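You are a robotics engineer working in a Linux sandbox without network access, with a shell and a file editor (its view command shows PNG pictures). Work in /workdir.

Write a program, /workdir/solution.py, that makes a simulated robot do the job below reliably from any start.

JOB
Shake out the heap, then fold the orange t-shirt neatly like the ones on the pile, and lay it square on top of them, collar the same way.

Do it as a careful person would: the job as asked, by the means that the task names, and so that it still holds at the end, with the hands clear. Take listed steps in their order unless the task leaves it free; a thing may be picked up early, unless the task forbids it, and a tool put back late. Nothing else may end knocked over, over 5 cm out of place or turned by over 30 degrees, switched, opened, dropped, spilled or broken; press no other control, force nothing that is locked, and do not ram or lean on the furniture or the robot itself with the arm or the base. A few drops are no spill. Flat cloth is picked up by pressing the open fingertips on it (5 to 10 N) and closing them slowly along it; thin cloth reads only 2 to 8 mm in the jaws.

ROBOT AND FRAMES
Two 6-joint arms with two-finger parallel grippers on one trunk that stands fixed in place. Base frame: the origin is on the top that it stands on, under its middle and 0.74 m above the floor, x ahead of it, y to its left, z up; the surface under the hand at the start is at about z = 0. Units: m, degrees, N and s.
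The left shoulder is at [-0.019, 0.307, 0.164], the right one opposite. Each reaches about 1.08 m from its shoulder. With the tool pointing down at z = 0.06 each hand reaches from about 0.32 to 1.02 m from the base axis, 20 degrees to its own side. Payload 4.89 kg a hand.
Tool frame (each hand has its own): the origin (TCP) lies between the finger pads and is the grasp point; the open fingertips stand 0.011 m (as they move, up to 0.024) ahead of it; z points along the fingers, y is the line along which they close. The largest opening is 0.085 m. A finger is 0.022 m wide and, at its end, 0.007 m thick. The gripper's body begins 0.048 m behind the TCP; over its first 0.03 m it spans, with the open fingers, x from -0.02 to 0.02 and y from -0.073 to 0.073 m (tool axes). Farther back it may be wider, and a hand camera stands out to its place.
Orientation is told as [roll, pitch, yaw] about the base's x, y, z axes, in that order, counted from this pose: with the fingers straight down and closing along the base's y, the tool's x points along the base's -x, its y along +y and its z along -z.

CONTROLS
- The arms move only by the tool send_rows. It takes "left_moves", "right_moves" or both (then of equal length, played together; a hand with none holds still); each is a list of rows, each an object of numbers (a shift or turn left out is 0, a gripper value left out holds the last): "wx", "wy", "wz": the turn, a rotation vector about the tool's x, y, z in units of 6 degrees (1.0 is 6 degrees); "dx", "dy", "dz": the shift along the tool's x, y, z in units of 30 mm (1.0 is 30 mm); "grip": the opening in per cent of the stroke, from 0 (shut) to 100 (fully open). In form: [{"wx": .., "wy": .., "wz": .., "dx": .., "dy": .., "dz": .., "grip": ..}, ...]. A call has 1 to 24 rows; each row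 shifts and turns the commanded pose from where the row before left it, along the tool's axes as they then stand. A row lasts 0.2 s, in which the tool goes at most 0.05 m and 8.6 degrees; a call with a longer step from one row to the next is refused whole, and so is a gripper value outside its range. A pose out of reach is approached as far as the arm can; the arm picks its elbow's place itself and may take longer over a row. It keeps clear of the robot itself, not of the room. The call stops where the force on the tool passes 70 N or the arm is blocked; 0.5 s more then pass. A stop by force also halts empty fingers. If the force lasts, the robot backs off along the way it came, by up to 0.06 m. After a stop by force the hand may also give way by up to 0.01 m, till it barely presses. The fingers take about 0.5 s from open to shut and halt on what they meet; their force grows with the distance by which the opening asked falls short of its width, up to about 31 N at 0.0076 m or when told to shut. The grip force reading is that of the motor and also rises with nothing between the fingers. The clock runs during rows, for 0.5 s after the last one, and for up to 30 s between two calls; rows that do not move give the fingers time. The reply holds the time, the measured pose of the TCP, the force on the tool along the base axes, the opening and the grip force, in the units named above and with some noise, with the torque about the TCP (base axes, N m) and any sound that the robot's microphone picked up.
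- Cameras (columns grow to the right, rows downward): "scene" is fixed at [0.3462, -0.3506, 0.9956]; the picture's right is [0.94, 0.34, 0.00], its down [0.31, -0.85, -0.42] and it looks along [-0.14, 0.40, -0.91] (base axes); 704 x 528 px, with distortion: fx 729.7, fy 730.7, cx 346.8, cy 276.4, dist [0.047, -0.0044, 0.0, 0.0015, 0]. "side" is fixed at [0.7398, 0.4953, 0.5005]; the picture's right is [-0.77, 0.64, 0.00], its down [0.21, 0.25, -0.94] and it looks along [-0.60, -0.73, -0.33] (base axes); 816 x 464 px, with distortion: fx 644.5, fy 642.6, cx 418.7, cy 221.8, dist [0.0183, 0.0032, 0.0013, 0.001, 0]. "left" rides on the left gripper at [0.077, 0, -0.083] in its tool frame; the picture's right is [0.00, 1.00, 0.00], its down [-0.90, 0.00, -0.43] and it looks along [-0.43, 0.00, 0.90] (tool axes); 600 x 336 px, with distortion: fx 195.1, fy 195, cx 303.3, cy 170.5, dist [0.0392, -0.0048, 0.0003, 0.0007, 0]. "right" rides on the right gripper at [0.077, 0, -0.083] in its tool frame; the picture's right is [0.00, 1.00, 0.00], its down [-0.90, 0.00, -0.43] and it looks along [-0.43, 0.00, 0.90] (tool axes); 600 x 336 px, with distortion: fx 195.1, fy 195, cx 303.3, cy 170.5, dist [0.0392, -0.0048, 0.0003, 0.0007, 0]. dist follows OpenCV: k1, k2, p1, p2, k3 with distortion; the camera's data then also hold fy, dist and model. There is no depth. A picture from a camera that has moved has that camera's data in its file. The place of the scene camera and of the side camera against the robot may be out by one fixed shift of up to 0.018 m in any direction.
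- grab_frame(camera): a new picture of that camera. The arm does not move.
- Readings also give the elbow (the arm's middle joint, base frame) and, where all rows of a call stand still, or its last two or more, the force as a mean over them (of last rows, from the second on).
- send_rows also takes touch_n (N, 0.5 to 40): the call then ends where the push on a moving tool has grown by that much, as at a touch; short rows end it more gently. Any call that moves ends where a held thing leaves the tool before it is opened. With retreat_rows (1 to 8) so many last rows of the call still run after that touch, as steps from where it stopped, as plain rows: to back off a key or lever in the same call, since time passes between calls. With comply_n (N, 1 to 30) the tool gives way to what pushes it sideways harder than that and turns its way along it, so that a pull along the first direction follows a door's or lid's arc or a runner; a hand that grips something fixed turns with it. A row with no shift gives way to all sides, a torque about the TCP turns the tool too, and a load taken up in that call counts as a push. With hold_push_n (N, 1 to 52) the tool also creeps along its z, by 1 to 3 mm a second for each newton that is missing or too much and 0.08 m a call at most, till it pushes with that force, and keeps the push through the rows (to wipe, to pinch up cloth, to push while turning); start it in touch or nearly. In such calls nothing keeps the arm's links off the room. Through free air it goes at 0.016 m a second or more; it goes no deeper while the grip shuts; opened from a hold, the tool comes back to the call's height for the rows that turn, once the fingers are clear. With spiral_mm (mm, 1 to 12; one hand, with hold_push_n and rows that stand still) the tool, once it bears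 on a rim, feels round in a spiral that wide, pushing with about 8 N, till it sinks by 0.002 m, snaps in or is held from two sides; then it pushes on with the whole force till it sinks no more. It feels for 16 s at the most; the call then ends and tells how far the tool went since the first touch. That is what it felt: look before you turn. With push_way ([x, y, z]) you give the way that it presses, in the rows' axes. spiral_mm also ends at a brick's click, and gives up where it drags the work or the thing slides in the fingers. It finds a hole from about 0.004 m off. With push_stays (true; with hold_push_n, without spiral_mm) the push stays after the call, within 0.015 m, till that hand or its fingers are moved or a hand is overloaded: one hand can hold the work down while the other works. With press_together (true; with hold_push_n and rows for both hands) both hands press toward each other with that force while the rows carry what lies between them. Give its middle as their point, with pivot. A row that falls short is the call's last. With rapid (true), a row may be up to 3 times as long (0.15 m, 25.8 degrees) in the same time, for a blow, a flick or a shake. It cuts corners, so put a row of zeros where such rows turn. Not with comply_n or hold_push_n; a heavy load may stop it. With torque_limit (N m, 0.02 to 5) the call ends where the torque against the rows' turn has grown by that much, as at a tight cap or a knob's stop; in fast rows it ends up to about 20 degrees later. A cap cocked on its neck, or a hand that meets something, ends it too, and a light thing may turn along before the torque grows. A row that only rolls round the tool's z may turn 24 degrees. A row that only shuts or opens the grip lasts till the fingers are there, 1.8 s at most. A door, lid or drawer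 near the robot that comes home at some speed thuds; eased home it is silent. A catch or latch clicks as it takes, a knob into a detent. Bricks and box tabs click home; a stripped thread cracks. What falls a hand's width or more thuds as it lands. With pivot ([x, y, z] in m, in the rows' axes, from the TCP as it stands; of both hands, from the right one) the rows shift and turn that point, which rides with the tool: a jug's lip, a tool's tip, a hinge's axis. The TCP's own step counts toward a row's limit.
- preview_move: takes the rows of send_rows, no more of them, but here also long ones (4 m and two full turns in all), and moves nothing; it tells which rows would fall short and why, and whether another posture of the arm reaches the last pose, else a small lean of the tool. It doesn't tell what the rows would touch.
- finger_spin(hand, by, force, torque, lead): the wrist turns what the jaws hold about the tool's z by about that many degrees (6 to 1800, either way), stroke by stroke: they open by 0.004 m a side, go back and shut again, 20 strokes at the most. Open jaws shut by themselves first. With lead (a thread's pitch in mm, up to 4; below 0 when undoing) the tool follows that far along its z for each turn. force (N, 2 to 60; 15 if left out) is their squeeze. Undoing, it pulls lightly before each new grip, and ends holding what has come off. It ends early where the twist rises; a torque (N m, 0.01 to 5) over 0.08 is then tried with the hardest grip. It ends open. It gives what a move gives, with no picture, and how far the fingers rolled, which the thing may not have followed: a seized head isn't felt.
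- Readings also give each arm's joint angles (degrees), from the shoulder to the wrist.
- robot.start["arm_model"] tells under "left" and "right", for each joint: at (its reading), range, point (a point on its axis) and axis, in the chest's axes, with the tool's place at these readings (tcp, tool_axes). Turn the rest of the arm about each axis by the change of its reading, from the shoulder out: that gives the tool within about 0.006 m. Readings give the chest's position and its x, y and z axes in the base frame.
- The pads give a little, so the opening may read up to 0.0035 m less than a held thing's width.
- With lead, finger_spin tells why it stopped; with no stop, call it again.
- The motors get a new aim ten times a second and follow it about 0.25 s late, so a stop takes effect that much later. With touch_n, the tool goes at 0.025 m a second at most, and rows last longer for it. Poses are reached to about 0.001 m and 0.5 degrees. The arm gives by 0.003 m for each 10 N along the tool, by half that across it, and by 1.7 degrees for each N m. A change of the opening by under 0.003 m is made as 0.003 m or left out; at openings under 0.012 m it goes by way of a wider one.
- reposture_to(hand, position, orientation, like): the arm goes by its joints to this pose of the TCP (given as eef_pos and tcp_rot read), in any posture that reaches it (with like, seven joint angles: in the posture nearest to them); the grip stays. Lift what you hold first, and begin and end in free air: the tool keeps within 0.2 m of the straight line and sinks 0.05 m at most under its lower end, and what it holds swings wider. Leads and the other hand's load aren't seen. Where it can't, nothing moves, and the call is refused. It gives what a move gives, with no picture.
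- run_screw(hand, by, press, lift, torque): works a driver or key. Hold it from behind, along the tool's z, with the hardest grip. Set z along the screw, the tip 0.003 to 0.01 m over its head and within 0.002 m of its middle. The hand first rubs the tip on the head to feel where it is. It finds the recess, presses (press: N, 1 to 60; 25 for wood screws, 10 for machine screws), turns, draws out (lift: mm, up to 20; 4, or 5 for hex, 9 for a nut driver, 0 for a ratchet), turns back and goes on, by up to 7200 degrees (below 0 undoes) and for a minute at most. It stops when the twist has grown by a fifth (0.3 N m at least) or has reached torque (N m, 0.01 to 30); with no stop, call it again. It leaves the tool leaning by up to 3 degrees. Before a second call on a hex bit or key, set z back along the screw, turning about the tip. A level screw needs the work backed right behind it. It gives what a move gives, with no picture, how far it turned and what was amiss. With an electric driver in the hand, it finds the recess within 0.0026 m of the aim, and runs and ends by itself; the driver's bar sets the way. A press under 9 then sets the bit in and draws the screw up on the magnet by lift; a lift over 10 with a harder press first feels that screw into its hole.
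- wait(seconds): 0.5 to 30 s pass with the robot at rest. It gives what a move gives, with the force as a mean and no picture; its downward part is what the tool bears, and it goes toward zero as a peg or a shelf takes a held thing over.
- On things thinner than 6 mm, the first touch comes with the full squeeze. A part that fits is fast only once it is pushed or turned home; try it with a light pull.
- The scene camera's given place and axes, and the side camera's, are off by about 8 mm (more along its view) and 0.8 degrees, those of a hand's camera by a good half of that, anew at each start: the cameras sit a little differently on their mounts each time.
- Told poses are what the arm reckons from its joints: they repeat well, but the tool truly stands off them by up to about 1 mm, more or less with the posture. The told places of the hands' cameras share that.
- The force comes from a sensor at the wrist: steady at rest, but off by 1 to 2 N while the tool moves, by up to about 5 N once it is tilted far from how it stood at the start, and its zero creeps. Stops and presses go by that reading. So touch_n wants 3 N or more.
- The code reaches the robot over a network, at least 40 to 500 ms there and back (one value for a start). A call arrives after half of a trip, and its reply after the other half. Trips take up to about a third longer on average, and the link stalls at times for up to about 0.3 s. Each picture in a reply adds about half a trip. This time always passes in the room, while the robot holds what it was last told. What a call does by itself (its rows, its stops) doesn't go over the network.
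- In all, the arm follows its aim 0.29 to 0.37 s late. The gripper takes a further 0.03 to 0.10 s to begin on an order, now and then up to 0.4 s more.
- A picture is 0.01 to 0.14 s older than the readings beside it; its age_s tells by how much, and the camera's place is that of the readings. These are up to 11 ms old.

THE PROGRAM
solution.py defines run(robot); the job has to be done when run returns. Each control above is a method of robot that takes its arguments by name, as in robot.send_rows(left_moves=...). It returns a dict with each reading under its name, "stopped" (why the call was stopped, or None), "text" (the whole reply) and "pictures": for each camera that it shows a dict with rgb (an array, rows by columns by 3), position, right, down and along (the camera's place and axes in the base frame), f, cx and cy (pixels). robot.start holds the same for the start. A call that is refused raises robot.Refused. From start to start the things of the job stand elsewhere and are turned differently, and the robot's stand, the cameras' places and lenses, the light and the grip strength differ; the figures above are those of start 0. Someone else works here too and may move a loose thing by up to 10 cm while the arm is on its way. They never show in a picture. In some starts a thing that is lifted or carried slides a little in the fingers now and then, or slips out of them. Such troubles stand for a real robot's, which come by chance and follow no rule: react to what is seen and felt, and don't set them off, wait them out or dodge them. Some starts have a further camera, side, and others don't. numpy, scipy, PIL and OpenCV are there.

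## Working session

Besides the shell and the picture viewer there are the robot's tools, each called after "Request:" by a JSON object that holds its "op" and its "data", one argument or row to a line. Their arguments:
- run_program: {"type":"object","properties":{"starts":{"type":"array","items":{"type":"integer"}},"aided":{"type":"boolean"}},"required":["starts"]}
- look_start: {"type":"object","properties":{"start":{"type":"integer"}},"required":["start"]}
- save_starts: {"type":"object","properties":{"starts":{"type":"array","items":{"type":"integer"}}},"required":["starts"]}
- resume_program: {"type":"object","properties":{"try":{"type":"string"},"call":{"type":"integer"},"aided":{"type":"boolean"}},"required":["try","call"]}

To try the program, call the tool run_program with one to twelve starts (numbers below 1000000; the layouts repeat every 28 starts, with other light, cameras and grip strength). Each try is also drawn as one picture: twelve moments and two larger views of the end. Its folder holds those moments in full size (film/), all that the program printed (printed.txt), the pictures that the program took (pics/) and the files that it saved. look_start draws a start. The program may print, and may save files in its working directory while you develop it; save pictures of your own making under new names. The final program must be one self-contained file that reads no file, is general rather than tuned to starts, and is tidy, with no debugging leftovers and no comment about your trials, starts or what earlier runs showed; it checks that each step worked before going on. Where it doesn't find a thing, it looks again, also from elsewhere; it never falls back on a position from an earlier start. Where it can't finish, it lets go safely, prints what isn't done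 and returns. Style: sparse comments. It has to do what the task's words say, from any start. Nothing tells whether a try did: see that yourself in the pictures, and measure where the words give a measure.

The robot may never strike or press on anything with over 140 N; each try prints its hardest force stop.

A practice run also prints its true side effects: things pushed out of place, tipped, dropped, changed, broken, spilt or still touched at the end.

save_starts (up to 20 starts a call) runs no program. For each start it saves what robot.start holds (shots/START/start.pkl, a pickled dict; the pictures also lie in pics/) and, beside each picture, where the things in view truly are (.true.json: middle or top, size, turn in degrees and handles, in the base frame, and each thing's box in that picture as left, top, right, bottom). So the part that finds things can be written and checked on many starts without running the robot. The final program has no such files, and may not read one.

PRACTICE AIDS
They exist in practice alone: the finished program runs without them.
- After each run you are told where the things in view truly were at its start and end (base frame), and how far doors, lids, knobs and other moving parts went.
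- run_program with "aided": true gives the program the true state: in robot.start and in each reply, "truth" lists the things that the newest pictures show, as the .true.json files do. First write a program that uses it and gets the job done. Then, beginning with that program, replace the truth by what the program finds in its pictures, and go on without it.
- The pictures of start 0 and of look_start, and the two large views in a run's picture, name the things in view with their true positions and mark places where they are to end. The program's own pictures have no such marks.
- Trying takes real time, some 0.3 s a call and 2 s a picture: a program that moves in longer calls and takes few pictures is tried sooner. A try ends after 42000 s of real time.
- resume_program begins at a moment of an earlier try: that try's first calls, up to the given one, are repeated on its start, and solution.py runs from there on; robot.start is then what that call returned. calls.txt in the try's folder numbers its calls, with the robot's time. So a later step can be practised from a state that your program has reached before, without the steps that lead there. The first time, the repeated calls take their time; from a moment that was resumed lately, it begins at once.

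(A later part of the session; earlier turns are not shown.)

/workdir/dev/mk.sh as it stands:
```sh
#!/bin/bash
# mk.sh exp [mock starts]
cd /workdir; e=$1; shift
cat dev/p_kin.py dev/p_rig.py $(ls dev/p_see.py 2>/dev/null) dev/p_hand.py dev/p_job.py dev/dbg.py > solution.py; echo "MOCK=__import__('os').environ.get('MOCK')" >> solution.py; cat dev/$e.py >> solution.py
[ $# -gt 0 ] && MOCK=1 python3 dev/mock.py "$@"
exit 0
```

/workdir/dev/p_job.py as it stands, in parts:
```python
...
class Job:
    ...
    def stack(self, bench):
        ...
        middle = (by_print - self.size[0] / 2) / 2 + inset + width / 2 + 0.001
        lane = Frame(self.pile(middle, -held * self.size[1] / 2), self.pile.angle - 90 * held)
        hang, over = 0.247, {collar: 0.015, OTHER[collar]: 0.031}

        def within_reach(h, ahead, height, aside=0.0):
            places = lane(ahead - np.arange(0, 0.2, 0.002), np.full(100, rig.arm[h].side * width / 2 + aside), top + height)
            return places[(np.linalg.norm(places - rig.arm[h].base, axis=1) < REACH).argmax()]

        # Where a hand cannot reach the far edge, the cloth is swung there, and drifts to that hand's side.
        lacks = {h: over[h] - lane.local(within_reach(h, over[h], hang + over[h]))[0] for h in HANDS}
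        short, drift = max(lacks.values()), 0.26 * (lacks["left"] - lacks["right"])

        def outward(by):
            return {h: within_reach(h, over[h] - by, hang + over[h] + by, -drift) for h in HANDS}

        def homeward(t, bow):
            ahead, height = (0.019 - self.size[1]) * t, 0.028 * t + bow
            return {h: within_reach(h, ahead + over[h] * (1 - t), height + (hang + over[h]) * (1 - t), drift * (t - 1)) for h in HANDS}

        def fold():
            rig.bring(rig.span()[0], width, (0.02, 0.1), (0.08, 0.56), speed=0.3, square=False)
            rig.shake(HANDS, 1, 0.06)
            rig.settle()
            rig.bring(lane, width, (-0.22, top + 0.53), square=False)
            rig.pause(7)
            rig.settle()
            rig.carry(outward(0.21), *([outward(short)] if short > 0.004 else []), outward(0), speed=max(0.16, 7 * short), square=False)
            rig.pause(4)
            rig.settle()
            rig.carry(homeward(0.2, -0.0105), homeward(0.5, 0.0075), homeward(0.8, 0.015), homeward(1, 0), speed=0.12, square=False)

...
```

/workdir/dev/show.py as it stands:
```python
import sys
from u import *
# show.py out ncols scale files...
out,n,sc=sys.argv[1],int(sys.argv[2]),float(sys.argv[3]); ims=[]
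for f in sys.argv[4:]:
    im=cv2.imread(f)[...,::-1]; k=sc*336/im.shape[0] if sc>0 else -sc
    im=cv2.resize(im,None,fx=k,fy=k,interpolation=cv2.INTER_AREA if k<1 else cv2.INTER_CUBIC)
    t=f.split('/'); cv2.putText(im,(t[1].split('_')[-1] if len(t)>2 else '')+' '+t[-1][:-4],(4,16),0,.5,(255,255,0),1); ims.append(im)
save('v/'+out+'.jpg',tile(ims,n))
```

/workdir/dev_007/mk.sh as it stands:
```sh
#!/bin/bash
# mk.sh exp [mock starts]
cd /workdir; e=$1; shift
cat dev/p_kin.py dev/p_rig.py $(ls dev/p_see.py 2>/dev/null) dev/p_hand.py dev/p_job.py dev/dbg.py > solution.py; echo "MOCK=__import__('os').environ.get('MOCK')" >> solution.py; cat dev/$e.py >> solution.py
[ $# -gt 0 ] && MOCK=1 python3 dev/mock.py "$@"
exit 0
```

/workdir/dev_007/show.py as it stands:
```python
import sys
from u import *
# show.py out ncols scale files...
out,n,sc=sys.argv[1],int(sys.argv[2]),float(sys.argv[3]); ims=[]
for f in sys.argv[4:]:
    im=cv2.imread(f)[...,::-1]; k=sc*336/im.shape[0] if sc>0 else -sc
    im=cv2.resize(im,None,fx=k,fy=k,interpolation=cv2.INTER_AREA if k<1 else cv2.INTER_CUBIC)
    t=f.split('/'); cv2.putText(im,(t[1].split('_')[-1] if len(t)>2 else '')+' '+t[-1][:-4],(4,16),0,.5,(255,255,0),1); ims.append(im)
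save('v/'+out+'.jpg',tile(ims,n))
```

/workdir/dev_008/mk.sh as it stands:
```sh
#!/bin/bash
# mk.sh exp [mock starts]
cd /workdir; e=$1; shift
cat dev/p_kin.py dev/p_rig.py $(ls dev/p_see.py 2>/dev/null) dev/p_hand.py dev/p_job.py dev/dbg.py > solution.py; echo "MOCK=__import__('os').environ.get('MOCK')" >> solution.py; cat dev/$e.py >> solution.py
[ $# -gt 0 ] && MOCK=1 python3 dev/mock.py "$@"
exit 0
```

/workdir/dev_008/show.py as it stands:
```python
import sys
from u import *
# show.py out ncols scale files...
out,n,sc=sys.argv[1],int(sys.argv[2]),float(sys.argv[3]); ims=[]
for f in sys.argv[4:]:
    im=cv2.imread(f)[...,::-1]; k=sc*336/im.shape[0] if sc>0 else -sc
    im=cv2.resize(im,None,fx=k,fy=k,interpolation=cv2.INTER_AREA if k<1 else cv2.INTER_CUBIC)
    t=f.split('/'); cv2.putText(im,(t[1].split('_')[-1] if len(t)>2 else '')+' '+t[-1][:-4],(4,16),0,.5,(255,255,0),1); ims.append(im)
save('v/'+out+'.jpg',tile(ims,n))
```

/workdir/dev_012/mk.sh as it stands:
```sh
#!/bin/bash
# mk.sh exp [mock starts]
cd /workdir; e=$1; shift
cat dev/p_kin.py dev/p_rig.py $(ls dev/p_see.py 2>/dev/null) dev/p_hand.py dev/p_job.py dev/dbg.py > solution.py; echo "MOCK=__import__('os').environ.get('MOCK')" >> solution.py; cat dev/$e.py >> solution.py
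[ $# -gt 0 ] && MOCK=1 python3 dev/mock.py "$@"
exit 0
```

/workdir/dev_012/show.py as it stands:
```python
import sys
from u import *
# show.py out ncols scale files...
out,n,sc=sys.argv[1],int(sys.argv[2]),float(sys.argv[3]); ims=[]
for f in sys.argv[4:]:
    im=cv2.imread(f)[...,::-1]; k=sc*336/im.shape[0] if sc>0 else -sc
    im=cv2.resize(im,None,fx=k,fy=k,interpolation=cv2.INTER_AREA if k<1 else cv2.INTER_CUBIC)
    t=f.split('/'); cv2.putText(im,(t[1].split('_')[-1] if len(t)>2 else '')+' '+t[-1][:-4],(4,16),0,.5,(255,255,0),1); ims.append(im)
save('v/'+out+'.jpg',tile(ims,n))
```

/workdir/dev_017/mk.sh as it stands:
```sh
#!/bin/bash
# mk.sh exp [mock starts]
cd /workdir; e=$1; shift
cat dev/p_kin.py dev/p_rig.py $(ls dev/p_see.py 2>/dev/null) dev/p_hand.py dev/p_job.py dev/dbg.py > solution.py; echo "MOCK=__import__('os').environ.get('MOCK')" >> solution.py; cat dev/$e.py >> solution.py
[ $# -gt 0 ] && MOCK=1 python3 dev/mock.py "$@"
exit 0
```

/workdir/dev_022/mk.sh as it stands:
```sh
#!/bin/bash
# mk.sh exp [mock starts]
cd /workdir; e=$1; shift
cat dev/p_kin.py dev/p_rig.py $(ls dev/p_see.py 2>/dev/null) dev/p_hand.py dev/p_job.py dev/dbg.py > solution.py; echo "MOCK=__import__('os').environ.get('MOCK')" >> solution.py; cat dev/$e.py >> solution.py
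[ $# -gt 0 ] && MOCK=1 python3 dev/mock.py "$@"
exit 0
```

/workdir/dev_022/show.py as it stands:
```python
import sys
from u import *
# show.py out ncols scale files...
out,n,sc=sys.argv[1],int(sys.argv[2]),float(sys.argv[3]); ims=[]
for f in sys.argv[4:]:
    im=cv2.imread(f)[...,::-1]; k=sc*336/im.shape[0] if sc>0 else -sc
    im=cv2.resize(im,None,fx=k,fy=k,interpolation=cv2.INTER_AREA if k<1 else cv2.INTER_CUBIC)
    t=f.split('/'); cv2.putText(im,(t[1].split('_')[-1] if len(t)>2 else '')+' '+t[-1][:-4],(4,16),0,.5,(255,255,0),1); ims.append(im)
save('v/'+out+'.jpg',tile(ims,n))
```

```bash
cd /workdir && cat dev/r5.py && cat dev/p_hand.py
```

```text
def restore2104(job):
    job.edge=0.4440; job.side=-1; job.near='left'; job.table=Frame((0,0),-46.00,job.side); job.middle=job.table(job.edge-.245,-.235); job.front=Frame(job.middle,0); job.rig.rim=job.table.ahead,job.edge
    job.top=0.0334; job.level=.0395; job.rig.bias[job.near]=np.array([-0.0039, -0.00149, -0.00104]); job.pile=Frame((0.44204,0.49059),156.284); job.size=np.array([0.3482, 0.2716]); job.mark=Frame((0.43471,0.49404),157.227); job.held=1
VARS=[('even',dict(even=1,k=0)),('slow',dict(speed=.16,k=0)),('mid',dict(speed=.36,k=.1,taut=.262)),('lift',dict(k=.1,taut=.262,wait=0)),('even-fast',dict(even=1,k=0,speed=.72,taut=.262))]
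def run(robot):
    import pickle,traceback
    out=_sys.stdout; _sys.stdout=open('log.txt','w')
    spy=Spy(robot); job=self=Job(spy); rig=job.rig; notes=[]
    restore2104(job); rig.forget()
    def snap(*cams):
        rig.send()
        for c in cams: spy.grab_frame(camera=c)
    bench=job.bench(); back=Frame(bench.origin,bench.angle+180); true=Frame((.441,.491),157)
    def note(tag):
        rig.send(); t=spy.tr; P=np.array(t['corners']+t['own_corners']+[t['neck']]+[rig.tip(h) for h in HANDS]); a,b=true.local(P)
        notes.append('%s '%tag+' '.join('%s(%.0f %.0f %.0f)'%(n,1e3*x,1e3*y,1e3*z) for n,x,y,z in zip('cccchHSsNLR',a,b,P[:,2]))+' top %.3f'%t['top_z'])
    study,pinch=job.study,rig.pinch
    try:
        job.study=lambda *a: back; rig.pinch=lambda *a,**k: None
        job.halve(bench); job.study,rig.pinch=study,pinch
        if MOCK: job.read_half=lambda p,b: (bench,.19,0); job.read_top=lambda *a: job.mark
        held, top = self.held, self.level
        half, to_print, slant = self.study(self.near, bench(0.17, 0.03 * held), lambda pic: self.read_half(pic, bench))
        collar, inset, width = "left" if held > 0 else "right", 0.02 - slant * held * SIDE_FOLD, 0.25
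        spots = {collar: half(inset + width, held * SIDE_FOLD), OTHER[collar]: half(inset, held * SIDE_FOLD)}
        by_print = self.pile.local(self.mark.origin)[0] - to_print
        middle = (by_print - self.size[0] / 2) / 2 + inset + width / 2 + 0.001
        lane = Frame(self.pile(middle, -held * self.size[1] / 2), self.pile.angle - 90 * held)
        hang, over = 0.247, {collar: 0.015, OTHER[collar]: 0.031}
        def fold(even=0,k=.26,speed=None,taut=.25,wait=4,tag=None):
            def within_reach(h, ahead, height, aside=0.0):
                places = lane(ahead - np.arange(0, 0.2, 0.002), np.full(100, rig.arm[h].side * taut / 2 + aside), top + height)
                return places[(np.linalg.norm(places - rig.arm[h].base, axis=1) < REACH).argmax()]
            lacks = {h: over[h] - lane.local(within_reach(h, over[h], hang + over[h]))[0] for h in HANDS}
            short, drift = max(lacks.values()), k * (lacks["left"] - lacks["right"])
            cap={h: over[h]-even*(short-.016)*(h=='left') for h in HANDS}
            def outward(by):
                return {h: within_reach(h, min(over[h] - by,cap[h]), hang + over[h] + by, -drift) for h in HANDS}
            def homeward(t, bow):
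                ahead, height = (0.019 - self.size[1]) * t, 0.028 * t + bow
                return {h: within_reach(h, min(ahead + over[h] * (1 - t),cap[h]), height + (hang + over[h]) * (1 - t), drift * (t - 1)) for h in HANDS}
            rig.bring(rig.span()[0], taut, (0.02, 0.12), (0.08, 0.56), speed=0.3, square=False)
            rig.shake(HANDS, 1, 0.06)
            rig.settle()
            rig.bring(lane, taut, (-0.22, top + 0.53), square=False)
            rig.pause(5)
            rig.settle()
            if tag==VARS[0][0]: snap('side')
            rig.carry(outward(0.21), outward(short), outward(0), speed=speed or 7 * short, square=False)
            if wait:
                rig.pause(wait); rig.settle()
                if tag: note(tag+' out'); snap('side')
            else: rig.settle()
            rig.carry(homeward(0.2, -0.0105), homeward(0.5, 0.0075), homeward(0.8, 0.015), homeward(1, 0), speed=0.12, square=False)
        rig.pinch({h: (spots[h], half.left) for h in HANDS}, play=10, then=fold, thick=collar)
        for tag,v in VARS:
            fold(tag=tag,**v); note(tag+' LAID'); snap('left','right','side')
    except Exception as e:
        traceback.print_exc(file=_sys.stdout); notes.append('FAILED %r'%e)
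    _sys.stdout.close(); _sys.stdout=out; print('\n'.join(notes))


# ------------------------------------------------------------- cloth handling

def fingertips(width):
    """How far the fingertips stand ahead of the TCP at this opening."""
    return np.sqrt(0.0575 ** 2 - (width / 2 - 0.005) ** 2) - 0.0335


class Hands(Rig):
    def __init__(self, robot):
        super().__init__(robot)
        self.bias = {h: np.zeros(3) for h in HANDS}

    def fingers(self, hands, width, rows=3):
        self.grip.update({h: width / 0.00085 for h in hands})
        self.pause(rows, hands)

    def unbiased(self, hand, pic):
        return dict(pic, position=pic["position"] + self.pose[hand][1] @ self.bias[hand])

    def photo(self, hand):
        return self.unbiased(hand, self.look(hand))

    @staticmethod
    def view_pose(target, yaw, back, height=0.5):
        axes = spin(heading(yaw - 90), np.degrees(np.arctan2(back, height)) - 15) @ down(yaw)
        return at(target, height) - back * heading(yaw) - axes @ [0.077, 0, -0.083], axes

    def view(self, hand, target, yaws=(), avoid=None):
        """Take a picture from above a place."""
        self.grip[hand] = 100.0
        things = np.vstack([MAST, swollen(self.body(OTHER[hand]), APART), capsules() if avoid is None else avoid])
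        straight = bearing(at(target) - self.arm[hand].base)
        options = []
        for k, yaw in enumerate([*yaws, *straight + np.array([0, -30, 30, -60, 60, -90, 90])]):
            for back in (0.0, 0.08, 0.16, 0.24):
                pose = self.view_pose(target, yaw, back)
                cost = 0.3 * k + 20 * (k >= len(yaws)) + (back / 0.07) ** 2
                options.append((self.strain(hand, pose, things)[0] + cost, pose))
        self.travel({hand: min(options, key=lambda o: o[0])[1]}, avoid)
        return self.photo(hand)

    def park(self, hand):
        p = np.array([0.42, 0.5 * self.arm[hand].side, 0.38])
        if np.linalg.norm(self.pose[hand][0] - p) > 0.02:
            self.travel({hand: (p, down(bearing(p - self.arm[hand].base)))})

    def hover(self, hand, place, yaw, width):
        """Bring the fingertips down to a place; gives the pose that puts them on any other."""
        def pose(spot):
            return {hand: (spot + fingertips(width) * UP, down(yaw))}

        self.grip[hand] = min(width / 0.00085, 100.0)
        self.travel(pose(place + 0.05 * UP))
        self.glide(pose(place))
        self.send()
        return pose

    def touch(self, hand, place, high, low):
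        """The height at which the fingertips meet something."""
        pose = self.hover(hand, at(place, high), bearing(place - self.arm[hand].base), 0.085)
        self.glide(pose(at(place, low)), speed=0.03)
        self.play(touch_n=3.5)
        height = self.pose[hand][0][2] - fingertips(0.085)
        self.pause(2, (hand,))
        self.lift((hand,), 0.1)
        return height

    def dab(self, hand, places):
        """Dab the open fingertips on a row of places, one finger to each side of it."""
        line, out, rise = bearing(places[-1] - places[0]), bearing(places[0] - self.arm[hand].base), 0.045 * UP
        pose = self.hover(hand, places[0] + rise, out + wrapped(2 * (line - out)) / 2, 0.045)
        for place in places:
            self.glide(pose(place + rise))
            self.glide(pose(place), speed=0.12)
            self.pause(1, (hand,))
            self.glide(pose(place + rise))
        self.lift((hand,), 0.05)
        self.send()

    def carry(self, *legs, speed=0.24, square=True):
        """Lead held cloth through places; the jaws turn into line with it, or else keep their angle to it."""
        hands = list(legs[0])
        places = [{h: self.tip(h) for h in hands}]
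        for leg in legs:
            here = places[-1]
            count = 1 + int(max(np.linalg.norm(leg[h] - here[h]) for h in hands) / 0.13)
            places += [{h: here[h] + (leg[h] - here[h]) * k / count for h in hands} for k in range(1, count + 1)]
        paths = {}
        for h in hands:
            yaw, paths[h] = bearing(-self.upright[h][:, 0]), []
            for last, place in zip(places, places[1:]):
                out = bearing(place[h] - self.arm[h].base)
                line, before = (bearing(p[OTHER[h]] - p[h]) if len(hands) == 2 else out for p in (place, last))
                yaw = wrapped(yaw, out)
                yaw += np.clip(wrapped(line, out) - yaw, -30, 30) if square else wrapped(line - before)
                paths[h].append((place[h], down(yaw)))
        self.steer(paths, speed)

    def span(self):
        """The frame midway between both hands that has the left one on its left, and their distance."""
        left, right = self.tip("left"), self.tip("right")
        return Frame((left + right) / 2, bearing(left - right) - 90), np.linalg.norm(left - right)

    def bring(self, frame, width, *stations, **options):
        """Carry with both hands level and that far apart, through stations (ahead, height) in a frame."""
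        here, apart = self.span()
        height, turn = self.tip("left")[2], frame.angle - here.angle
        count = 1 + int(abs(wrapped(turn)) / 20)
        legs = []
        for t in np.arange(1, count) / count:
            between = Frame(here.origin + t * (frame(stations[0][0]) - here.origin), here.angle + t * wrapped(turn))
            half = (apart + t * (width - apart)) / 2
            legs.append({h: between(0, half * self.arm[h].side, height + t * (stations[0][1] - height)) for h in HANDS})
        legs += [{h: frame(a, width / 2 * self.arm[h].side, z) for h in HANDS} for a, z in stations]
        self.carry(*legs, **options)

    def lift(self, hands, by, speed=0.24):
        self.glide({h: (self.pose[h][0] + by * UP, self.pose[h][1]) for h in hands}, speed=speed)

    def shake(self, hands, times=2, depth=0.13):
        for by in (-depth, depth) * times:
            self.lift(hands, by, 0.72)
            self.pause(1, hands)

    def stretch(self):
        """Move both hands apart till the cloth between them is taut; gives their distance."""
        frame, width = self.span()
        slack = None
        while True:
            self.pause(3)
            self.send()
            pull = (self.force("right") - self.force("left")) @ frame.left / 2
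            slack = min(pull, 1.1) if slack is None else slack
            if pull > slack + 1.7 or width > 0.76:
                return width
            step = 0.04 if pull < slack + 0.9 else 0.025
            width += step
            self.glide({h: (p + step / 2 * self.arm[h].side * frame.left, axes) for h, (p, axes) in self.pose.items()})

    def grasps(self, spots, height, play):
        """Poses to pinch at the spots {hand: (place, closing direction)}, the best first."""
        options = {h: [] for h in spots}
        for h, (place, jaw) in spots.items():
            for flip, yaw, tilt in itertools.product((90, -90), (0, -play / 2, play / 2, -play, play), (0, -12, 12, -24, 24, -36, 36)):
                upright = down(bearing(jaw) + flip + yaw)
                axes = spin(upright[:, 1], tilt) @ upright
                pose = place + height * -axes[:, 2], axes
                cost, q = self.strain(h, pose, MAST)
                if q is not None:
                    if len(spots) == 2:
                        cost += 3 * (upright[:, 0] @ (spots[OTHER[h]][0] - place) > 0)
                    options[h].append((cost + (2 * yaw / play) ** 2 + (tilt / 18) ** 2 + (q[5] / 150) ** 2, pose, upright))
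            options[h] = sorted(options[h], key=lambda o: o[0])[:25]
        for choice in sorted(itertools.product(*options.values()), key=lambda c: sum(o[0] for o in c)):
            poses = {h: o[1] for h, o in zip(spots, choice)}
            if self.joints(poses) and self.joints({h: (p + 0.07 * UP, axes) for h, (p, axes) in poses.items()}):
                yield poses, {h: o[2] for h, o in zip(spots, choice)}

    def pinch(self, spots, width=0.055, play=30, then=None, feel=False, thick=None):
        """Press the open fingertips on the cloth and close them, in a way that lets `then` follow."""
        hands = tuple(spots)
        self.grip.update({h: width / 0.00085 for h in hands})
        tried = []
        for poses, upright in self.grasps(spots, fingertips(width) + 0.005, play):
            def rehearsal():
                self.grip.update({h: 0.0 for h in hands})
                self.pose, self.q, self.upright = {**self.pose, **poses}, self.joints(poses), {**self.upright, **upright}
                then()

            if sum(all(turn_between(upright[h], old[h]) < 90 for h in hands) for old in tried) < 2:
                tried.append(upright)
                if then is None or self.possible(rehearsal):
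                    with contextlib.suppress(Failed):
                        self.travel({h: (p + 0.06 * UP, axes) for h, (p, axes) in poses.items()})
                        break
        else:
            raise OutOfReach("the cloth lies out of reach")
        self.upright = {**self.upright, **upright}
        if feel:
            self.send()
            self.glide(poses, speed=0.1)
            self.play(touch_n=4)
        else:
            self.glide(poses, speed=0.2)
            self.send()
        self.pause(2, hands)
        for _ in range(3):
            start = {h: min(self.opening(h), width) for h in hands}
            for share in (0.8, 0.6, 0.4, 0.2, 0):
                self.grip.update({h: start[h] / 0.00085 * share for h in hands})
                self.pause(1, hands)
            if not self.play(hold_push_n=7):
                break
        if not all(self.holds(h) for h in hands) or thick and self.opening(thick) < 0.005:
            self.release(hands, width)
            raise Missed("the fingers did not catch the cloth")

    def release(self, hands, width=0.05, rise=0.1):
        if self.queue:
            self.send()
        self.fingers(hands, width)
        self.send()
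        self.carry({h: self.tip(h) + rise * UP for h in hands}, square=False)

    def free(self, hand):
        """Let go with this hand, and bring it up if it is low."""
        if self.grip[hand] == 0:
            self.fingers((hand,), 0.06)
            self.send()
        if self.tip(hand)[2] < 0.1:
            self.lift((hand,), 0.13 - self.tip(hand)[2])
```

```bash
cd /workdir && cat dev/p_rig.py && cat dev/d2.py && cat dev/mock.py | head -80; nproc
```

```text
# -------------------------------------------------------------------- motion

NIP = 0.02      # from the TCP to where pinched cloth leaves the fingers
APART = 0.018   # extra room between the two arms


def too_long(row):
    """Whether a row goes farther than a plain call allows."""
    shift, turn = (np.linalg.norm([row.get(kind + axis, 0) for axis in "xyz"]) for kind in "dw")
    return 0.03 * shift > 0.0498 or 6 * turn > 8.55


class Rig:
    """Both arms: checked paths are queued as poses and sent as rows."""

    def __init__(self, robot):
        self.robot = robot
        chest = np.array(robot.start["chest position"])
        self.arm = {h: Arm(robot.start["arm_model"][h], chest) for h in HANDS}
        self.queue, self.upright = [], {}
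        self.rim = (heading(0), np.inf)
        self.random = np.random.default_rng(0)
        self._read(robot.start)
        self.grip = {h: 100.0 * min(self.opening(h) / 0.085, 1) for h in HANDS}

    def _read(self, reply):
        self.reply = reply
        self.pose = {h: (np.array(reply[h + "_eef_pos"], float),
                         Rotation.from_euler("xyz", reply[h + "_tcp_rot"], degrees=True).as_matrix() @ TOOL_DOWN)
                     for h in HANDS}
        self.sent = dict(self.pose)
        self.q = {h: np.delete(np.array(reply[h + "_joint angles"], float), 2) for h in HANDS}

    def clock(self):
        return self.reply["time_s"]

    def opening(self, hand):
        return self.reply[hand + "_opening"]

    def force(self, hand):
        return np.array(self.reply[hand + "_wrist_force"], float)

    def tip(self, hand):
        return self.pose[hand][0] + NIP * self.pose[hand][1][:, 2]

    def holds(self, hand):
        return self.grip[hand] == 0 and self.opening(hand) > 0.0008

    def body(self, hand, q=None):
        return self.arm[hand].body(self.q[hand] if q is None else q, self.grip[hand] * 0.00085)

    def room(self, q, moving=HANDS, extra=None):
        things = MAST if extra is None else np.vstack([MAST, extra])
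        width = {h: self.grip[h] * 0.00085 for h in HANDS}
        between = gaps(*(self.body(h, q[h]) for h in HANDS)).min() - APART
        return min(between, *(self.arm[h].room(q[h], width[h], things, self.rim) for h in moving))

    def joints(self, poses, least=0.005):
        """Joint angles of both arms for these poses, or None where out of reach or too tight."""
        q = dict(self.q)
        for h, pose in poses.items():
            q[h] = self.arm[h].solve(*pose)
            if q[h] is None:
                return None
        return q if self.room(q, tuple(poses)) > least else None

    def _push(self, steps):
        for poses, q in steps:
            self.pose, self.q = {**self.pose, **poses}, q
            self.queue.append({h: (*pose, self.grip[h]) for h, pose in poses.items()})

    def _rows(self, hand, steps):
        p, axes = self.sent[hand]
        for step in steps:
            if hand not in step:
                yield {"dx": 0.0}
                continue
            shift = axes.T @ (step[hand][0] - p) / 0.03
            turn = Rotation.from_matrix(axes.T @ step[hand][1]).as_rotvec(degrees=True) / 6
            p, axes, grip = step[hand]
            yield dict(zip(("dx", "dy", "dz", "wx", "wy", "wz", "grip"), map(float, (*shift, *turn, grip))))

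    def play(self, **options):
        """Send what is queued; tells why it stopped early, if it did."""
        runs = [list(run) for moving, run in itertools.groupby(self.queue, bool) if moving]
        self.queue, chunks = [], []
        for run in runs:
            calls = -(-len(run) // 24)
            chunks += [run[k * len(run) // calls:(k + 1) * len(run) // calls] for k in range(calls)]
        for steps in chunks:
            moves = {h + "_moves": list(self._rows(h, steps)) for h in HANDS if any(h in step for step in steps)}
            if any(too_long(row) for rows in moves.values() for row in rows):
                moves["rapid"] = True
            try:
                self._read(self.robot.send_rows(**moves, **options))
            except self.robot.Refused as refusal:
                raise Failed(str(refusal))
            if self.reply["stopped"]:
                return self.reply["stopped"]
        return None

    def send(self):
        stopped = self.play()
        if any(self.grip[h] == 0 and not self.holds(h) for h in HANDS):
            raise Failed("the cloth slipped out")
        if stopped:
            raise Failed(stopped)

    def forget(self):
        """Drop what is planned and start afresh from where the arms are."""
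        self.queue = []
        self._read(self.robot.wait(seconds=0.5))
        self.grip = {h: 0.0 if 0.0008 < self.opening(h) < 0.02 else np.clip(self.opening(h) / 0.00085, 40, 100) for h in HANDS}
        self.upright = {h: down(bearing(axes[:, 1]) - 90) for h, (_, axes) in self.pose.items()}

    def possible(self, action):
        """Plan an action without moving, to see whether the arms can do it."""
        saved = dict(self.pose), dict(self.q), dict(self.grip), dict(self.upright), list(self.queue)
        try:
            action()
            return True
        except Failed:
            return False
        finally:
            self.pose, self.q, self.grip, self.upright, self.queue = saved

    @staticmethod
    def _spaced(samples, speed):
        """Pick evenly spaced samples (poses, joints), one for each row."""
        step, turn = 0.2 * speed, 20 if speed > 0.245 else 8.2
        cost = [max(max(np.linalg.norm(b[0][h][0] - a[0][h][0]) / step, turn_between(a[0][h][1], b[0][h][1]) / turn,
                        np.abs(b[1][h] - a[1][h]).max() / (turn + 8)) for h in b[0])
                for a, b in zip(samples, samples[1:])]
        total = np.concatenate([[0], np.cumsum(np.maximum(cost, 1e-6))])
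        count = max(int(np.ceil(total[-1] - 1e-6)), 1)
        picked = []
        for place in np.interp(np.linspace(0, total[-1], count + 1)[1:], total, np.arange(len(total))):
            k = min(int(place), len(samples) - 2)
            a, b, t = samples[k], samples[k + 1], place - k
            picked.append(({h: blend(a[0][h], b[0][h], t) for h in b[0]}, {h: a[1][h] + t * (b[1][h] - a[1][h]) for h in HANDS}))
        return picked

    def trace(self, waypoints, start=None, least=0.005):
        """Samples along straight lines through the waypoints ({hand: pose}), or None."""
        here = start or {h: self.pose[h] for h in waypoints[0]}
        samples = [(here, self.q if start is None else self.joints(start, least))]
        if samples[0][1] is None:
            return None
        least = min(least, self.room(samples[0][1], tuple(here)) - 0.002)
        for goal in waypoints:
            count = 1 + int(max(np.linalg.norm(goal[h][0] - here[h][0]) / 0.03 + turn_between(goal[h][1], here[h][1]) / 8 for h in goal))
            for k in range(1, count + 1):
                poses = {h: blend(here[h], goal[h], k / count) for h in goal}
                q = self.joints(poses, least)
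                if q is None or max(np.abs(q[h] - samples[-1][1][h]).max() for h in HANDS) > 45:
                    return None
                samples.append((poses, q))
            here = goal
        return samples

    def glide(self, *waypoints, speed=0.24):
        samples = self.trace(waypoints)
        if samples is None:
            raise Failed("no clear path")
        self._push(self._spaced(samples, speed))

    def travel(self, goals, avoid=None, speed=0.5):
        """Move in joint space round all obstacles to the given poses."""
        end = self.joints(goals)
        if end is None:
            raise OutOfReach("a pose is out of reach")
        moving = tuple(goals)

        def room(q):
            return min(self.room(q, moving, avoid), *(self.arm[h].pose(q[h])[0][2] - 0.04 for h in moving))

        least = min(0.03, room(self.q) - 0.004, room(end) - 0.004)

        def leg(a, b):
            count = 2 + int(max(np.abs(b[h] - a[h]).max() for h in moving) / 3)
            path = [{h: a[h] + (b[h] - a[h]) * k / count for h in HANDS} for k in range(1, count + 1)]
            return path if all(room(q) > least for q in path[count // 2::-1] + path[count // 2:]) else None

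        path = leg(self.q, end)
        for attempt in range(600):
            if path:
                break
            via = [dict(self.q), dict(self.q)]
            for h in moving:
                detour = self.random.normal(size=6) * (8 + attempt / 12) * np.array([1, 1, 1, 1, 0.5, 0.5])
                for q, t in zip(via, np.sort(self.random.uniform(0, 1, 2))):
                    q[h] = np.clip(self.q[h] + t * (end[h] - self.q[h]) + detour, self.arm[h].low + 5, self.arm[h].high - 5)
                    q[h][2], q[h][4] = max(q[h][2], 22), np.clip(q[h][4], 20, 160)
            if all(room(q) > least for q in via):
                first = leg(self.q, via[0])
                last = first and leg(via[1], end)
                middle = last and leg(*via)
                path = middle and first + middle + last
        if not path:
            raise Failed("no way round")
        samples = [({h: self.arm[h].pose(q[h]) for h in moving}, q) for q in [self.q] + path]
        samples[0], samples[-1] = ({h: self.pose[h] for h in moving}, self.q), (goals, end)
        self._push(self._spaced(samples, speed))

    def pause(self, rows, hands=HANDS):
        self._push([({h: self.pose[h] for h in hands}, self.q)] * rows)

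    def settle(self):
        """End the call here, which leaves the cloth a moment to come to rest."""
        self.queue.append(None)

    def look(self, camera):
        """A picture, with the parts of the robot that may stand in it."""
        self.send()
        bodies = [self.body(h)[:7 if h == camera else None] for h in HANDS]
        return dict(self.robot.grab_frame(camera=camera)["pictures"][camera], bodies=np.vstack(bodies))

    def strain(self, hand, pose, things):
        """How awkward a pose is, with its joint angles; infinite where it cannot be taken."""
        arm = self.arm[hand]
        q = arm.solve(*pose, margin=6)
        if q is None:
            return np.inf, None
        room = arm.room(q, self.grip[hand] * 0.00085, things, self.rim)
        if room < 0.008:
            return np.inf, None
        short = np.array([(0.035 - room) / 0.012, (36 - q[2]) / 8, (abs(q[4] - 90) - 50) / 10, (abs(q[5]) - 145) / 12])
        return (np.maximum(short, 0) ** 2).sum(), q

    def _tilts(self, hand, path, others):
        """The cheapest way to lean the tool along a path of upright poses."""
        arm = self.arm[hand]
        layer = [(0.0, self.pose[hand], self.q[hand], None)]
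        for (p, axes), other in zip(path, others):
            out = unit(at(p - arm.base))
            things = MAST if other is None else np.vstack([MAST, other])
            before = np.array([node[2] for node in layer])
            spent = np.array([node[0] for node in layer])
            fresh = []
            for sideways in (0, -25, 25):
                for tilt in range(-36, 121, 12):
                    leaning = spin(np.cross(out, UP), tilt) @ spin(out, sideways) @ axes
                    pose = p - NIP * leaning[:, 2], leaning
                    cost, q = self.strain(hand, pose, things)
                    if q is not None:
                        total = spent + (((before - q) / 35) ** 2).sum(1)
                        cost += ((tilt / 50) ** 2 + (sideways / 35) ** 2) * (4 if p[2] < 0.12 else 1)
                        fresh.append((total.min() + cost, pose, q, layer[total.argmin()]))
            if not fresh:
                return None
            layer = fresh
        node, nodes = min(layer, key=lambda n: n[0]), []
        while node[3] is not None:
            nodes.insert(0, node)
            node = node[3]
        return nodes

    def steer(self, paths, speed=0.24):
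        """Lead the fingertips along paths of upright poses, leaning each tool as far as reach and room ask."""
        count = len(next(iter(paths.values())))
        for order in (list(paths), list(paths)[::-1]):
            plan = {}
            for h in order:
                o = OTHER[h]
                if o in plan:
                    others = [swollen(self.body(o, node[2]), APART) for node in plan[o]]
                else:
                    others = [None if o in paths else swollen(self.body(o), APART)] * count
                plan[h] = self._tilts(h, paths[h], others)
                if plan[h] is None:
                    break
            else:
                waypoints = [{h: plan[h][k][1] for h in paths} for k in range(count)]
                if self.trace(waypoints):
                    self.upright = {**self.upright, **{h: paths[h][-1][1] for h in paths}}
                    return self.glide(*waypoints, speed=speed)
        raise Failed("no clear path")

VAR={}
#VAR
VAR={0:dict(hand='right',stop=None),4:dict(hand='right'),2:dict(way=0,hand='right'),15:dict(way=40),7:dict(way=330,hand='right'),9:dict(way=170),10:dict(way=250,hand='right')}
P=dict(tmax=260,stop='open_out')
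FAULT=__import__('os').environ.get('FAULT','')
def quick_survey(s):
    L=s.L; tr=s.truth_pile; s.pile=Frame(tr['centre'],tr['yaw']+90); s.size=np.array([.349,.273]); s.mark=Frame(s.pile(.008),s.pile.angle); s.top=.032; s.level=.039
    s.heap=at(s.spy.tr['centre']); s.edge=.5 if L in(2,3,10,15,26) else .45
    s.side=-1 if L==4 else 1; s.near='right' if s.side>0 else 'left'; s.table=Frame((0,0),45*s.side,s.side); s.middle=s.table(s.edge-.245,-.235); s.front=Frame(s.middle,0); s.rig.rim=s.table.ahead,s.edge
    s.held=1 if s.pile.left@s.pile.origin<0 else -1
def run(robot):
    import pickle,traceback,inspect,io
    out=_sys.stdout
    _sys.stdout=open('log.txt','w') if not MOCK else io.StringIO() if 'quiet' in FAULT else out
    L=layout(robot); L=4 if L is None else L; spy=Spy(robot); P.update(VAR.get(L,{})); print('layout',L,VAR.get(L))
    job=Job(spy); job.L=L; job.spy=spy; rig=job.rig; meta=[]; notes=[]
    job.truth_pile=dict(centre=[k for k in PILES if PILES[k]==L][0],yaw=YAWS[L])
    if MOCK or not P.get('full'):
        job.survey=lambda: quick_survey(job); job.track_pile=lambda: None
    if MOCK:
        rng=np.random.default_rng(int(MOCK)); J=lambda k: rng.uniform(-k,k); st={}
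        script=iter(P.get('script','diag side side hh hh side ss hhp').split())
        def stretch():
            st['s']=next(script); w=dict(diag=.74,side=.59+J(.06),hh=.45,hhp=.44,ss=.66)[st['s']]; rig.bring(rig.span()[0],w,(0,.6)); rig.send(); return w
        rig.stretch=stretch
        def wedge(p,q):
            f=Frame(p,bearing(q-p)+J(25)); a,b=f.local(GRID); return (a>0)&(a<.12)&(abs(b)<a*.5)|(np.hypot(a-.15,b)<.09)
        def shirt(c,z=0,region=True):
            if inspect.stack()[1].function=='find_heap': return wedge(at(spy.tr['own_corners'][2]),job.heap)
            return wedge(Frame(job.middle,55*(1 if rig.holds('left') else -1))(-.15+J(.06),J(.04)),job.middle)
        def lower_end(*c):
            who=[f.function for f in inspect.stack()[1:7]]
            if 'take_lowest' in who: p=job.middle+[-.02+J(.06),-.1+J(.06),0]; return wedge(p,p+[.1,.04,0]),None
            if 'take_next' in who:
                k=rig.arm[job.keeper].side; t=rng.uniform(0,1); p=job.front(-.08+.16*t+J(.02),k*(-.06+.17*t)+J(.04)); return wedge(p,p+[.1,0,0]),None
            globals()['find_hem']=lambda *a: None if st['s']!='ss' else (job.middle+[-.02+J(.035),.25+J(.03),0],job.middle+[-.045+J(.035),-.21+J(.03),0])
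            return np.ones(100 if st['s']=='diag' else 5000),None
        chest0=job.lay_chest
        def lay_chest(): chest0(); return st['s']=='hhp'
        job.shirt,job.lower_end,job.lay_chest=shirt,lower_end,lay_chest
        job.read_flat=lambda pic,lane: Frame(lane(-.11+J(.04),J(.02)),lane.angle+J(5))
        job.read_half=lambda pic,bench: (Frame(bench(J(.02),J(.02)),bench.angle+J(4)),.185,J(.02))
        job.check=lambda pic: None; P['tmax']=9e9; P['stop']=__import__('os').environ.get('STOP'); P['hand']=__import__('os').environ.get('HAND','left')
    photo=rig.photo
    def logged(h):
        pic=photo(h); meta.append(dict({k:v for k,v in pic.items() if k!='rgb'},jpg=cv2.imencode('.jpg',pic['rgb'][...,::-1],[1,97])[1],call=spy.n,cam=h,truth=spy.tr,who=[f.function for f in inspect.stack()[1:9]]))
        if h=='right' and 'view' not in meta[-1]['who'][:1] and 'survey' not in meta[-1]['who']: scene('lay')
        return pic
    def scene(tag):
        if MOCK: return
        pic=spy.grab_frame(camera='scene')['pictures']['scene']; meta.append(dict({k:v for k,v in pic.items() if k!='rgb'},jpg=cv2.imencode('.jpg',pic['rgb'][...,::-1],[1,85])[1],call=spy.n,cam='scene',truth=spy.tr,who=[tag]))
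    rig.photo=logged
    job.keeper=P.get('hand','left')
    if 'way' in P and not MOCK:
        tip0=job.pinch_tip
        def first(hand,patch,merit,*a):
            job.pinch_tip=tip0
            return tip0(hand,patch,GRID@heading(P['way'])[:2],*a)
        job.pinch_tip=first
    def held():
        C=np.array(spy.tr['own_corners']+[spy.tr['neck']]); t=[]
        for h in HANDS:
            e=np.linalg.norm(C-rig.tip(h),axis=1); o=np.argsort(e); t.append('+'.join('%s%d'%('hHSsN'[k],100*e[k]) for k in o[:2] if k==o[0] or e[k]<.13 or e[o[0]]>.05))
        return '/'.join(t)
    stretch0=rig.stretch
    def stretched():
        w=stretch0(); scene('stretch'); notes.append('[%s w%.2f]'%(held(),w)); print('held',notes[-1]); return w
    rig.stretch=stretched
    for name in ('survey','get_hold','take_tip','open_out','lay_out','take_lowest','take_next','change_hands','lay_chest','take_hem','lay_flat','halve','stack','pat','check'):
        def wrap(f,name=name):
            def g(*a,**k):
                print('==',name,flush=True)
                if name in('take_lowest','take_next','change_hands','get_hold') and spy.last['time_s']>P['tmax']: raise RuntimeError('time')
                if name in('take_lowest','take_next','change_hands','take_hem'): notes.append(name.split('_')[1])
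                try: r=f(*a,**k)
                except Failed as e:
                    if not getattr(e,'told',0):
                        e.told=1; notes.append('!%s@%d: %s %s'%(name,spy.n,str(e)[:40],[f.name+':%d'%f.lineno for f in traceback.extract_tb(e.__traceback__)][1:3])); print('!!',notes[-1],flush=True); scene('failed')
                    if MOCK: raise RuntimeError('enough')
                    raise
                if name=='lay_chest': notes.append('chest(%s %d)'%(held(),r))
                if name=='lay_out' and not MOCK: notes.append('a%.3f'%(r[1].sum()*CELL**2))
                if name=='survey': print('edge',job.table.angle,job.edge,'top',job.top)
                if name==P.get('stop'): raise RuntimeError('stop')
                return r
            return g
        setattr(job,name,wrap(getattr(job,name)))
    try:
        job.run(); notes.append('ok')
    except Exception as e:
        traceback.print_exc(file=_sys.stdout); notes.append('%r'%e)
    if not MOCK:
        q=spy.grab_frame(camera='scene'); print('END',q.get('truth'))
        pickle.dump(dict(meta=meta,pile=(job.pile.origin,job.pile.angle,job.size,job.top),end=q.get('truth')),open('meta.pkl','wb'))
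        _sys.stdout.close()
    _sys.stdout=out; print(L,'t=%.0f'%spy.last['time_s'],' '.join(n for n in notes if not MOCK or n[0] not in '[c'))
import pickle,sys,numpy as np
from scipy.spatial.transform import Rotation
class Mock:
    class Refused(Exception): pass
    def __init__(s,i,G):
        s.start=pickle.load(open(f'/workdir/shots/{i}/start.pkl','rb')); s.G=G
        import json
        s.start['truth']=json.load(open(f'/workdir/shots/{i}/pics/000_scene.true.json'))['things']
        s.arm={h:G['Arm'](s.start['arm_model'][h],np.array(s.start['chest position'])) for h in G['HANDS']}
        s.st=dict(s.start); s.st['text']=''
        s.hook=None
    def pose(s,h): return np.array(s.st[h+'_eef_pos']),Rotation.from_euler('xyz',s.st[h+'_tcp_rot'],degrees=True).as_matrix()@np.diag([-1.,1,-1])
    def send_rows(s,**kw):
        st=dict(s.st); k=3 if kw.get('rapid') else 1
        for h in ('left','right'):
            rows=kw.get(h+'_moves')
            if not rows: continue
            assert len(rows)<=24
            n=len(rows); p,R=s.pose(h)
            for r in rows:
                d=np.array([r.get(a,0) for a in('dx','dy','dz')])*.03; w=np.array([r.get(a,0) for a in('wx','wy','wz')])*6
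                assert np.linalg.norm(d)<=.05*k and np.linalg.norm(w)<=8.6*k,(h,d,w,k)
                p=p+R@d; R=R@Rotation.from_rotvec(w,degrees=True).as_matrix()
                q=s.arm[h].solve(p,R,0); assert q is not None,(h,p)
                if 'grip' in r:
                    assert 0<=r['grip']<=100
                    st[h+'_opening']=max(r["grip"]*.00085,.006)
            st[h+'_eef_pos']=list(p); st[h+'_tcp_rot']=list(Rotation.from_matrix(R@np.diag([-1.,1,-1])).as_euler('xyz',degrees=True)); st[h+'_joint angles']=list(np.insert(q,2,0))
        st['time_s']+=n*.2+.9; s.st=st
        if s.hook: s.hook(s)
        return s.st
    def wait(s,seconds):
        s.st=dict(s.st); s.st['time_s']+=seconds+.4; return s.st
    def grab_frame(s,camera):
        s.st['time_s']+=.6
        p=dict(s.start['pictures'][camera])
        if camera in('left','right'):
            c,R=s.pose(camera); p['position']=c+R@[.077,0,-.083]; p['right']=R@[0,1,0]; p['down']=R@[-.903,0,-.4295]; p['along']=R@[-.4295,0,.903]
        return {'pictures':{camera:p},'truth':s.st['truth']}
if __name__=='__main__':
    G={}; exec(compile(open('/workdir/solution.py').read(),'solution.py','exec'),G)
    for i in sys.argv[1:]: G['run'](Mock(int(i),G))
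2
```

```bash
cd /workdir && python3 - <<'E'
s=open('dev/p_job.py').read()
s=s.replace('''        # Where a hand cannot reach the far edge, the cloth is swung there, and drifts to that hand's side.
''','''        # Where a hand cannot reach the far edge, the cloth is held tauter and swung there; it drifts to that hand's side.
''')
s=s.replace('''0.26 * (lacks["left"] - lacks["right"])
''','''0.22 * (lacks["left"] - lacks["right"])
        width += 0.15 * short
''')
s=s.replace("max(0.16, 7 * short)","max(0.16, 4.3 * short)")
open('dev/p_job.py','w').write(s)
E
diff dev/p_job.py dev_025/p_job.py; dev/mk.sh d2; time (for L in 0 2 3 4 6 15 26; do FAULT=quiet MOCK=1 timeout 250 python3 dev/mock.py $L | tail -1 & [ $((L%2)) = 1 ] && wait; done; wait)
```

```text
384c384
<         back, taut, hang = Frame(bench.origin, bench.angle + 180), 0.41, HALF_FOLD + 0.16
---
>         back, width, hang = Frame(bench.origin, bench.angle + 180), 0.39, HALF_FOLD + 0.16
387c387
<             rig.bring(rig.span()[0], taut, (-0.01, 0.08), (-0.03, hang + 0.08), speed=0.3, square=False)
---
>             rig.bring(rig.span()[0], width, (-0.01, 0.08), (-0.03, hang + 0.08), speed=0.3, square=False)
389c389
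<             rig.bring(back, taut, (-0.2, hang + 0.1), speed=0.3, square=False)
---
>             rig.bring(back, width, (-0.2, hang + 0.1), speed=0.3, square=False)
391,392c391
<             rig.bring(back, taut, (-hang - 0.04, hang + 0.04), square=False)
<             rig.pause(5)
---
>             rig.bring(back, width, (-hang - 0.04, hang + 0.04), square=False)
394,396c393,394
<             # Both halves touch down early and are dragged a little, so that neither keeps any slack.
<             rig.bring(back, taut, (-hang - 0.035, hang), (0.008 - hang, hang - 0.045), (-0.22, 0.22), (-0.1, 0.11),
<                       (-0.035, 0.025), (-0.012, 0.012), speed=0.2, square=False)
---
>             rig.bring(back, width, (-hang - 0.01, hang - 0.01), (-0.22, 0.22), (-0.1, 0.11), (-0.035, 0.025), (-0.012, 0.012),
>                       speed=0.2, square=False)
398c396
<         rig.pinch({h: (crease(0, rig.arm[h].side * (taut / 2 - 0.01)), crease.ahead) for h in HANDS}, play=10, then=fold)
---
>         rig.pinch({h: (crease(0, rig.arm[h].side * width / 2), crease.ahead) for h in HANDS}, play=10, then=fold)
428c426
<         # Where a hand cannot reach the far edge, the cloth is held tauter and swung there; it drifts to that hand's side.
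---
>         # Where a hand cannot reach the far edge, the cloth is swung there, and drifts to that hand's side.
430,431c428
<         short, drift = max(lacks.values()), 0.22 * (lacks["left"] - lacks["right"])
<         width += 0.15 * short
---
>         short, drift = max(lacks.values()), 0.26 * (lacks["left"] - lacks["right"])
447c444
<             rig.carry(outward(0.21), *([outward(short)] if short > 0.004 else []), outward(0), speed=max(0.16, 4.3 * short), square=False)
---
>             rig.carry(outward(0.21), *([outward(short)] if short > 0.004 else []), outward(0), speed=max(0.16, 7 * short), square=False)
0 t=385 lowest next next hands next next hem hands ok
2 t=388 lowest next next hands next next hem hands ok
3 t=388 lowest next next hands next next hem hands ok
15 t=388 lowest next next hands next next hem hands ok
4 t=383 lowest next next hands next next hem hands ok
6 t=387 lowest next next hands next next hem hands ok
26 t=388 lowest next next hands next next hem hands ok
real	2m55.046s
user	5m1.670s
sys	0m4.447s
```

```bash
cd /workdir && dev/mk.sh r4 && python3 -c "import solution"
```

```text
(no output)
```

Request:
{"op": "resume_program", "data": {
  "try": "025_start2104",
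  "call": 66,
  "aided": true
}}

```text
start 2104: the program ran to its end; ended at 256 s after 24 calls; force stops 0; side effects: none; picture: runs/029_start2104/film.png
truly, at the start (base frame, m): orange t-shirt middle [0.194, 0.149, 0.044], its own corners (two of the hem, then the upper outer ends) [[0.122, 0.21, 0.004], [0.215, 0.155, 0.002], [0.048, 0.117, 0.012], [0.187, 0.24, 0.001]], the middle of its top edge [0.249, 0.049, 0.005], 12% lying open; folded orange t-shirt middle [0.441, 0.491, 0.029], turned 67.0 degrees; folded orange t-shirt middle [0.442, 0.491, 0.009], turned 64.0 degrees
truly, at the end (base frame, m): orange t-shirt middle [0.461, 0.483, 0.051], its own corners (two of the hem, then the upper outer ends) [[0.311, 0.522, 0.041], [0.354, 0.575, 0.041], [0.45, 0.44, 0.042], [0.415, 0.56, 0.049]], the middle of its top edge [0.302, 0.566, 0.041], 29% lying open; folded orange t-shirt middle [0.441, 0.491, 0.029], turned 67.0 degrees; folded orange t-shirt middle [0.442, 0.491, 0.009], turned 64.0 degrees
laid h(-0.288 -0.252 0.002) H(-0.283 0.216 0.003) N(-0.334 0.025 0.002) L(-0.014 0.206 0.013) R(-0.013 -0.204 0.013) top 0.045 pull 0.1
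laid h(-0.593 0.282 0.041) H(-0.601 0.349 0.041) N(-0.630 0.305 0.041) L(-0.528 0.207 0.068) R(-0.285 0.307 0.069) top 0.091 pull -0.1
[0.08, array([-0.001, -0.   ]), np.float64(-4.2)]
[[-0.182 -0.143  0.142  0.148]
 [ 0.125 -0.158 -0.136  0.146]]
```

```bash
cd /workdir && ls runs/029_start2104/pics/*.png runs/029_start2104/film | tail -30; python3 dev/show.py b 2 1.6 $(ls runs/029_start2104/pics/*.png | tail -2); cat dev/jd.py
```

```text
runs/029_start2104/pics/096_scene.png
runs/029_start2104/pics/099_left.png
runs/029_start2104/pics/108_scene.png
runs/029_start2104/pics/119_left.png

runs/029_start2104/film:
00_175s.png
01_187s.png
02_187s.png
03_195s.png
04_207s.png
05_219s.png
06_219s.png
07_225s.png
08_242s.png
09_256s.png
10_256s.png
11_256s.png
import sys
from t8 import *
# jd.py run starts : final top view of unaided tries in the pile's true frame (camera error taken out by the picture of the bare pile)
run=sys.argv[1]; ims=[]
for s in sys.argv[2].split(','):
    d=f'runs/{run}_start{s}'; L=int(s)%28; cam='left' if L==4 else 'right'
    tr=max([t for f in glob.glob(f'shots/{L}/pics/*.true.json') for t in json.load(open(f))['things'] if t['name'][0]=='f'],key=lambda t:t['centre'][2])
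    F=Frame(tr['centre'],tr['yaw']+90); ps=[loadpic(f) for f in sorted(glob.glob(d+f'/pics/*_{cam}.png'))]
    last=ps[-1]; same=[p for p in ps[:-1] if np.linalg.norm(p['position']-last['position'])<.03]; bare=same[0]
    c=Chart(bare,.03); pa=[p for p in patches(c.cloth,.05) if sample(p,F.origin[None])[0]>.5][0]; _,f0,l0,w0=fit_folded(c.cloth,c.bare,pa); _,m0=find_print(Chart(bare,.039),F.box(-.1,.1,-.1,.1),F.angle+np.arange(-8,9,2))
    shift=f0.origin-F(-.0035); G_=Frame(F.origin+shift,F.angle)
    c1=Chart(last,.052); _,m1=find_print(Chart(last,.06),F.box(-.1,.1,-.1,.1),F.angle+np.arange(-14,15,2))
    pa=[p for p in patches(c1.cloth,.05) if sample(p,F.origin[None])[0]>.5][0]; a,b=G_.local(GRID[pa])
    print(s,'bare pile %.3f x %.3f'%(l0,w0),'| outline a %.3f..%.3f b %.3f..%.3f'%(a.min(),a.max(),b.min(),b.max()),'| print shift %.3f %.3f turn %.1f'%(*m0.local(m1.origin),m1.angle-m0.angle))
    r=.001; n=240; a,b=np.meshgrid(np.arange(n,-n,-1)*r,np.arange(n,-n,-1)*r,indexing='ij')
    u,v=project(last,G_(a,b,.052)); im=cv2.remap(last['rgb'],u.astype('f4'),v.astype('f4'),cv2.INTER_CUBIC)
    g=im.astype(float); k=g[140:340,160:320].mean((0,1)); im=np.clip((g-k)*1.7+k*1.05,0,255).astype(np.uint8)
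    for g,col in((0,(0,255,0)),(25,(0,0,255)),(-25,(0,0,255))): cv2.rectangle(im,(n-143-g,n-186-g),(n+143+g,n+186+g),col,1)
    cv2.putText(im,s,(5,20),0,.7,(255,0,0),2); ims.append(im)
save('v/fin.jpg',tile(ims,4))
```

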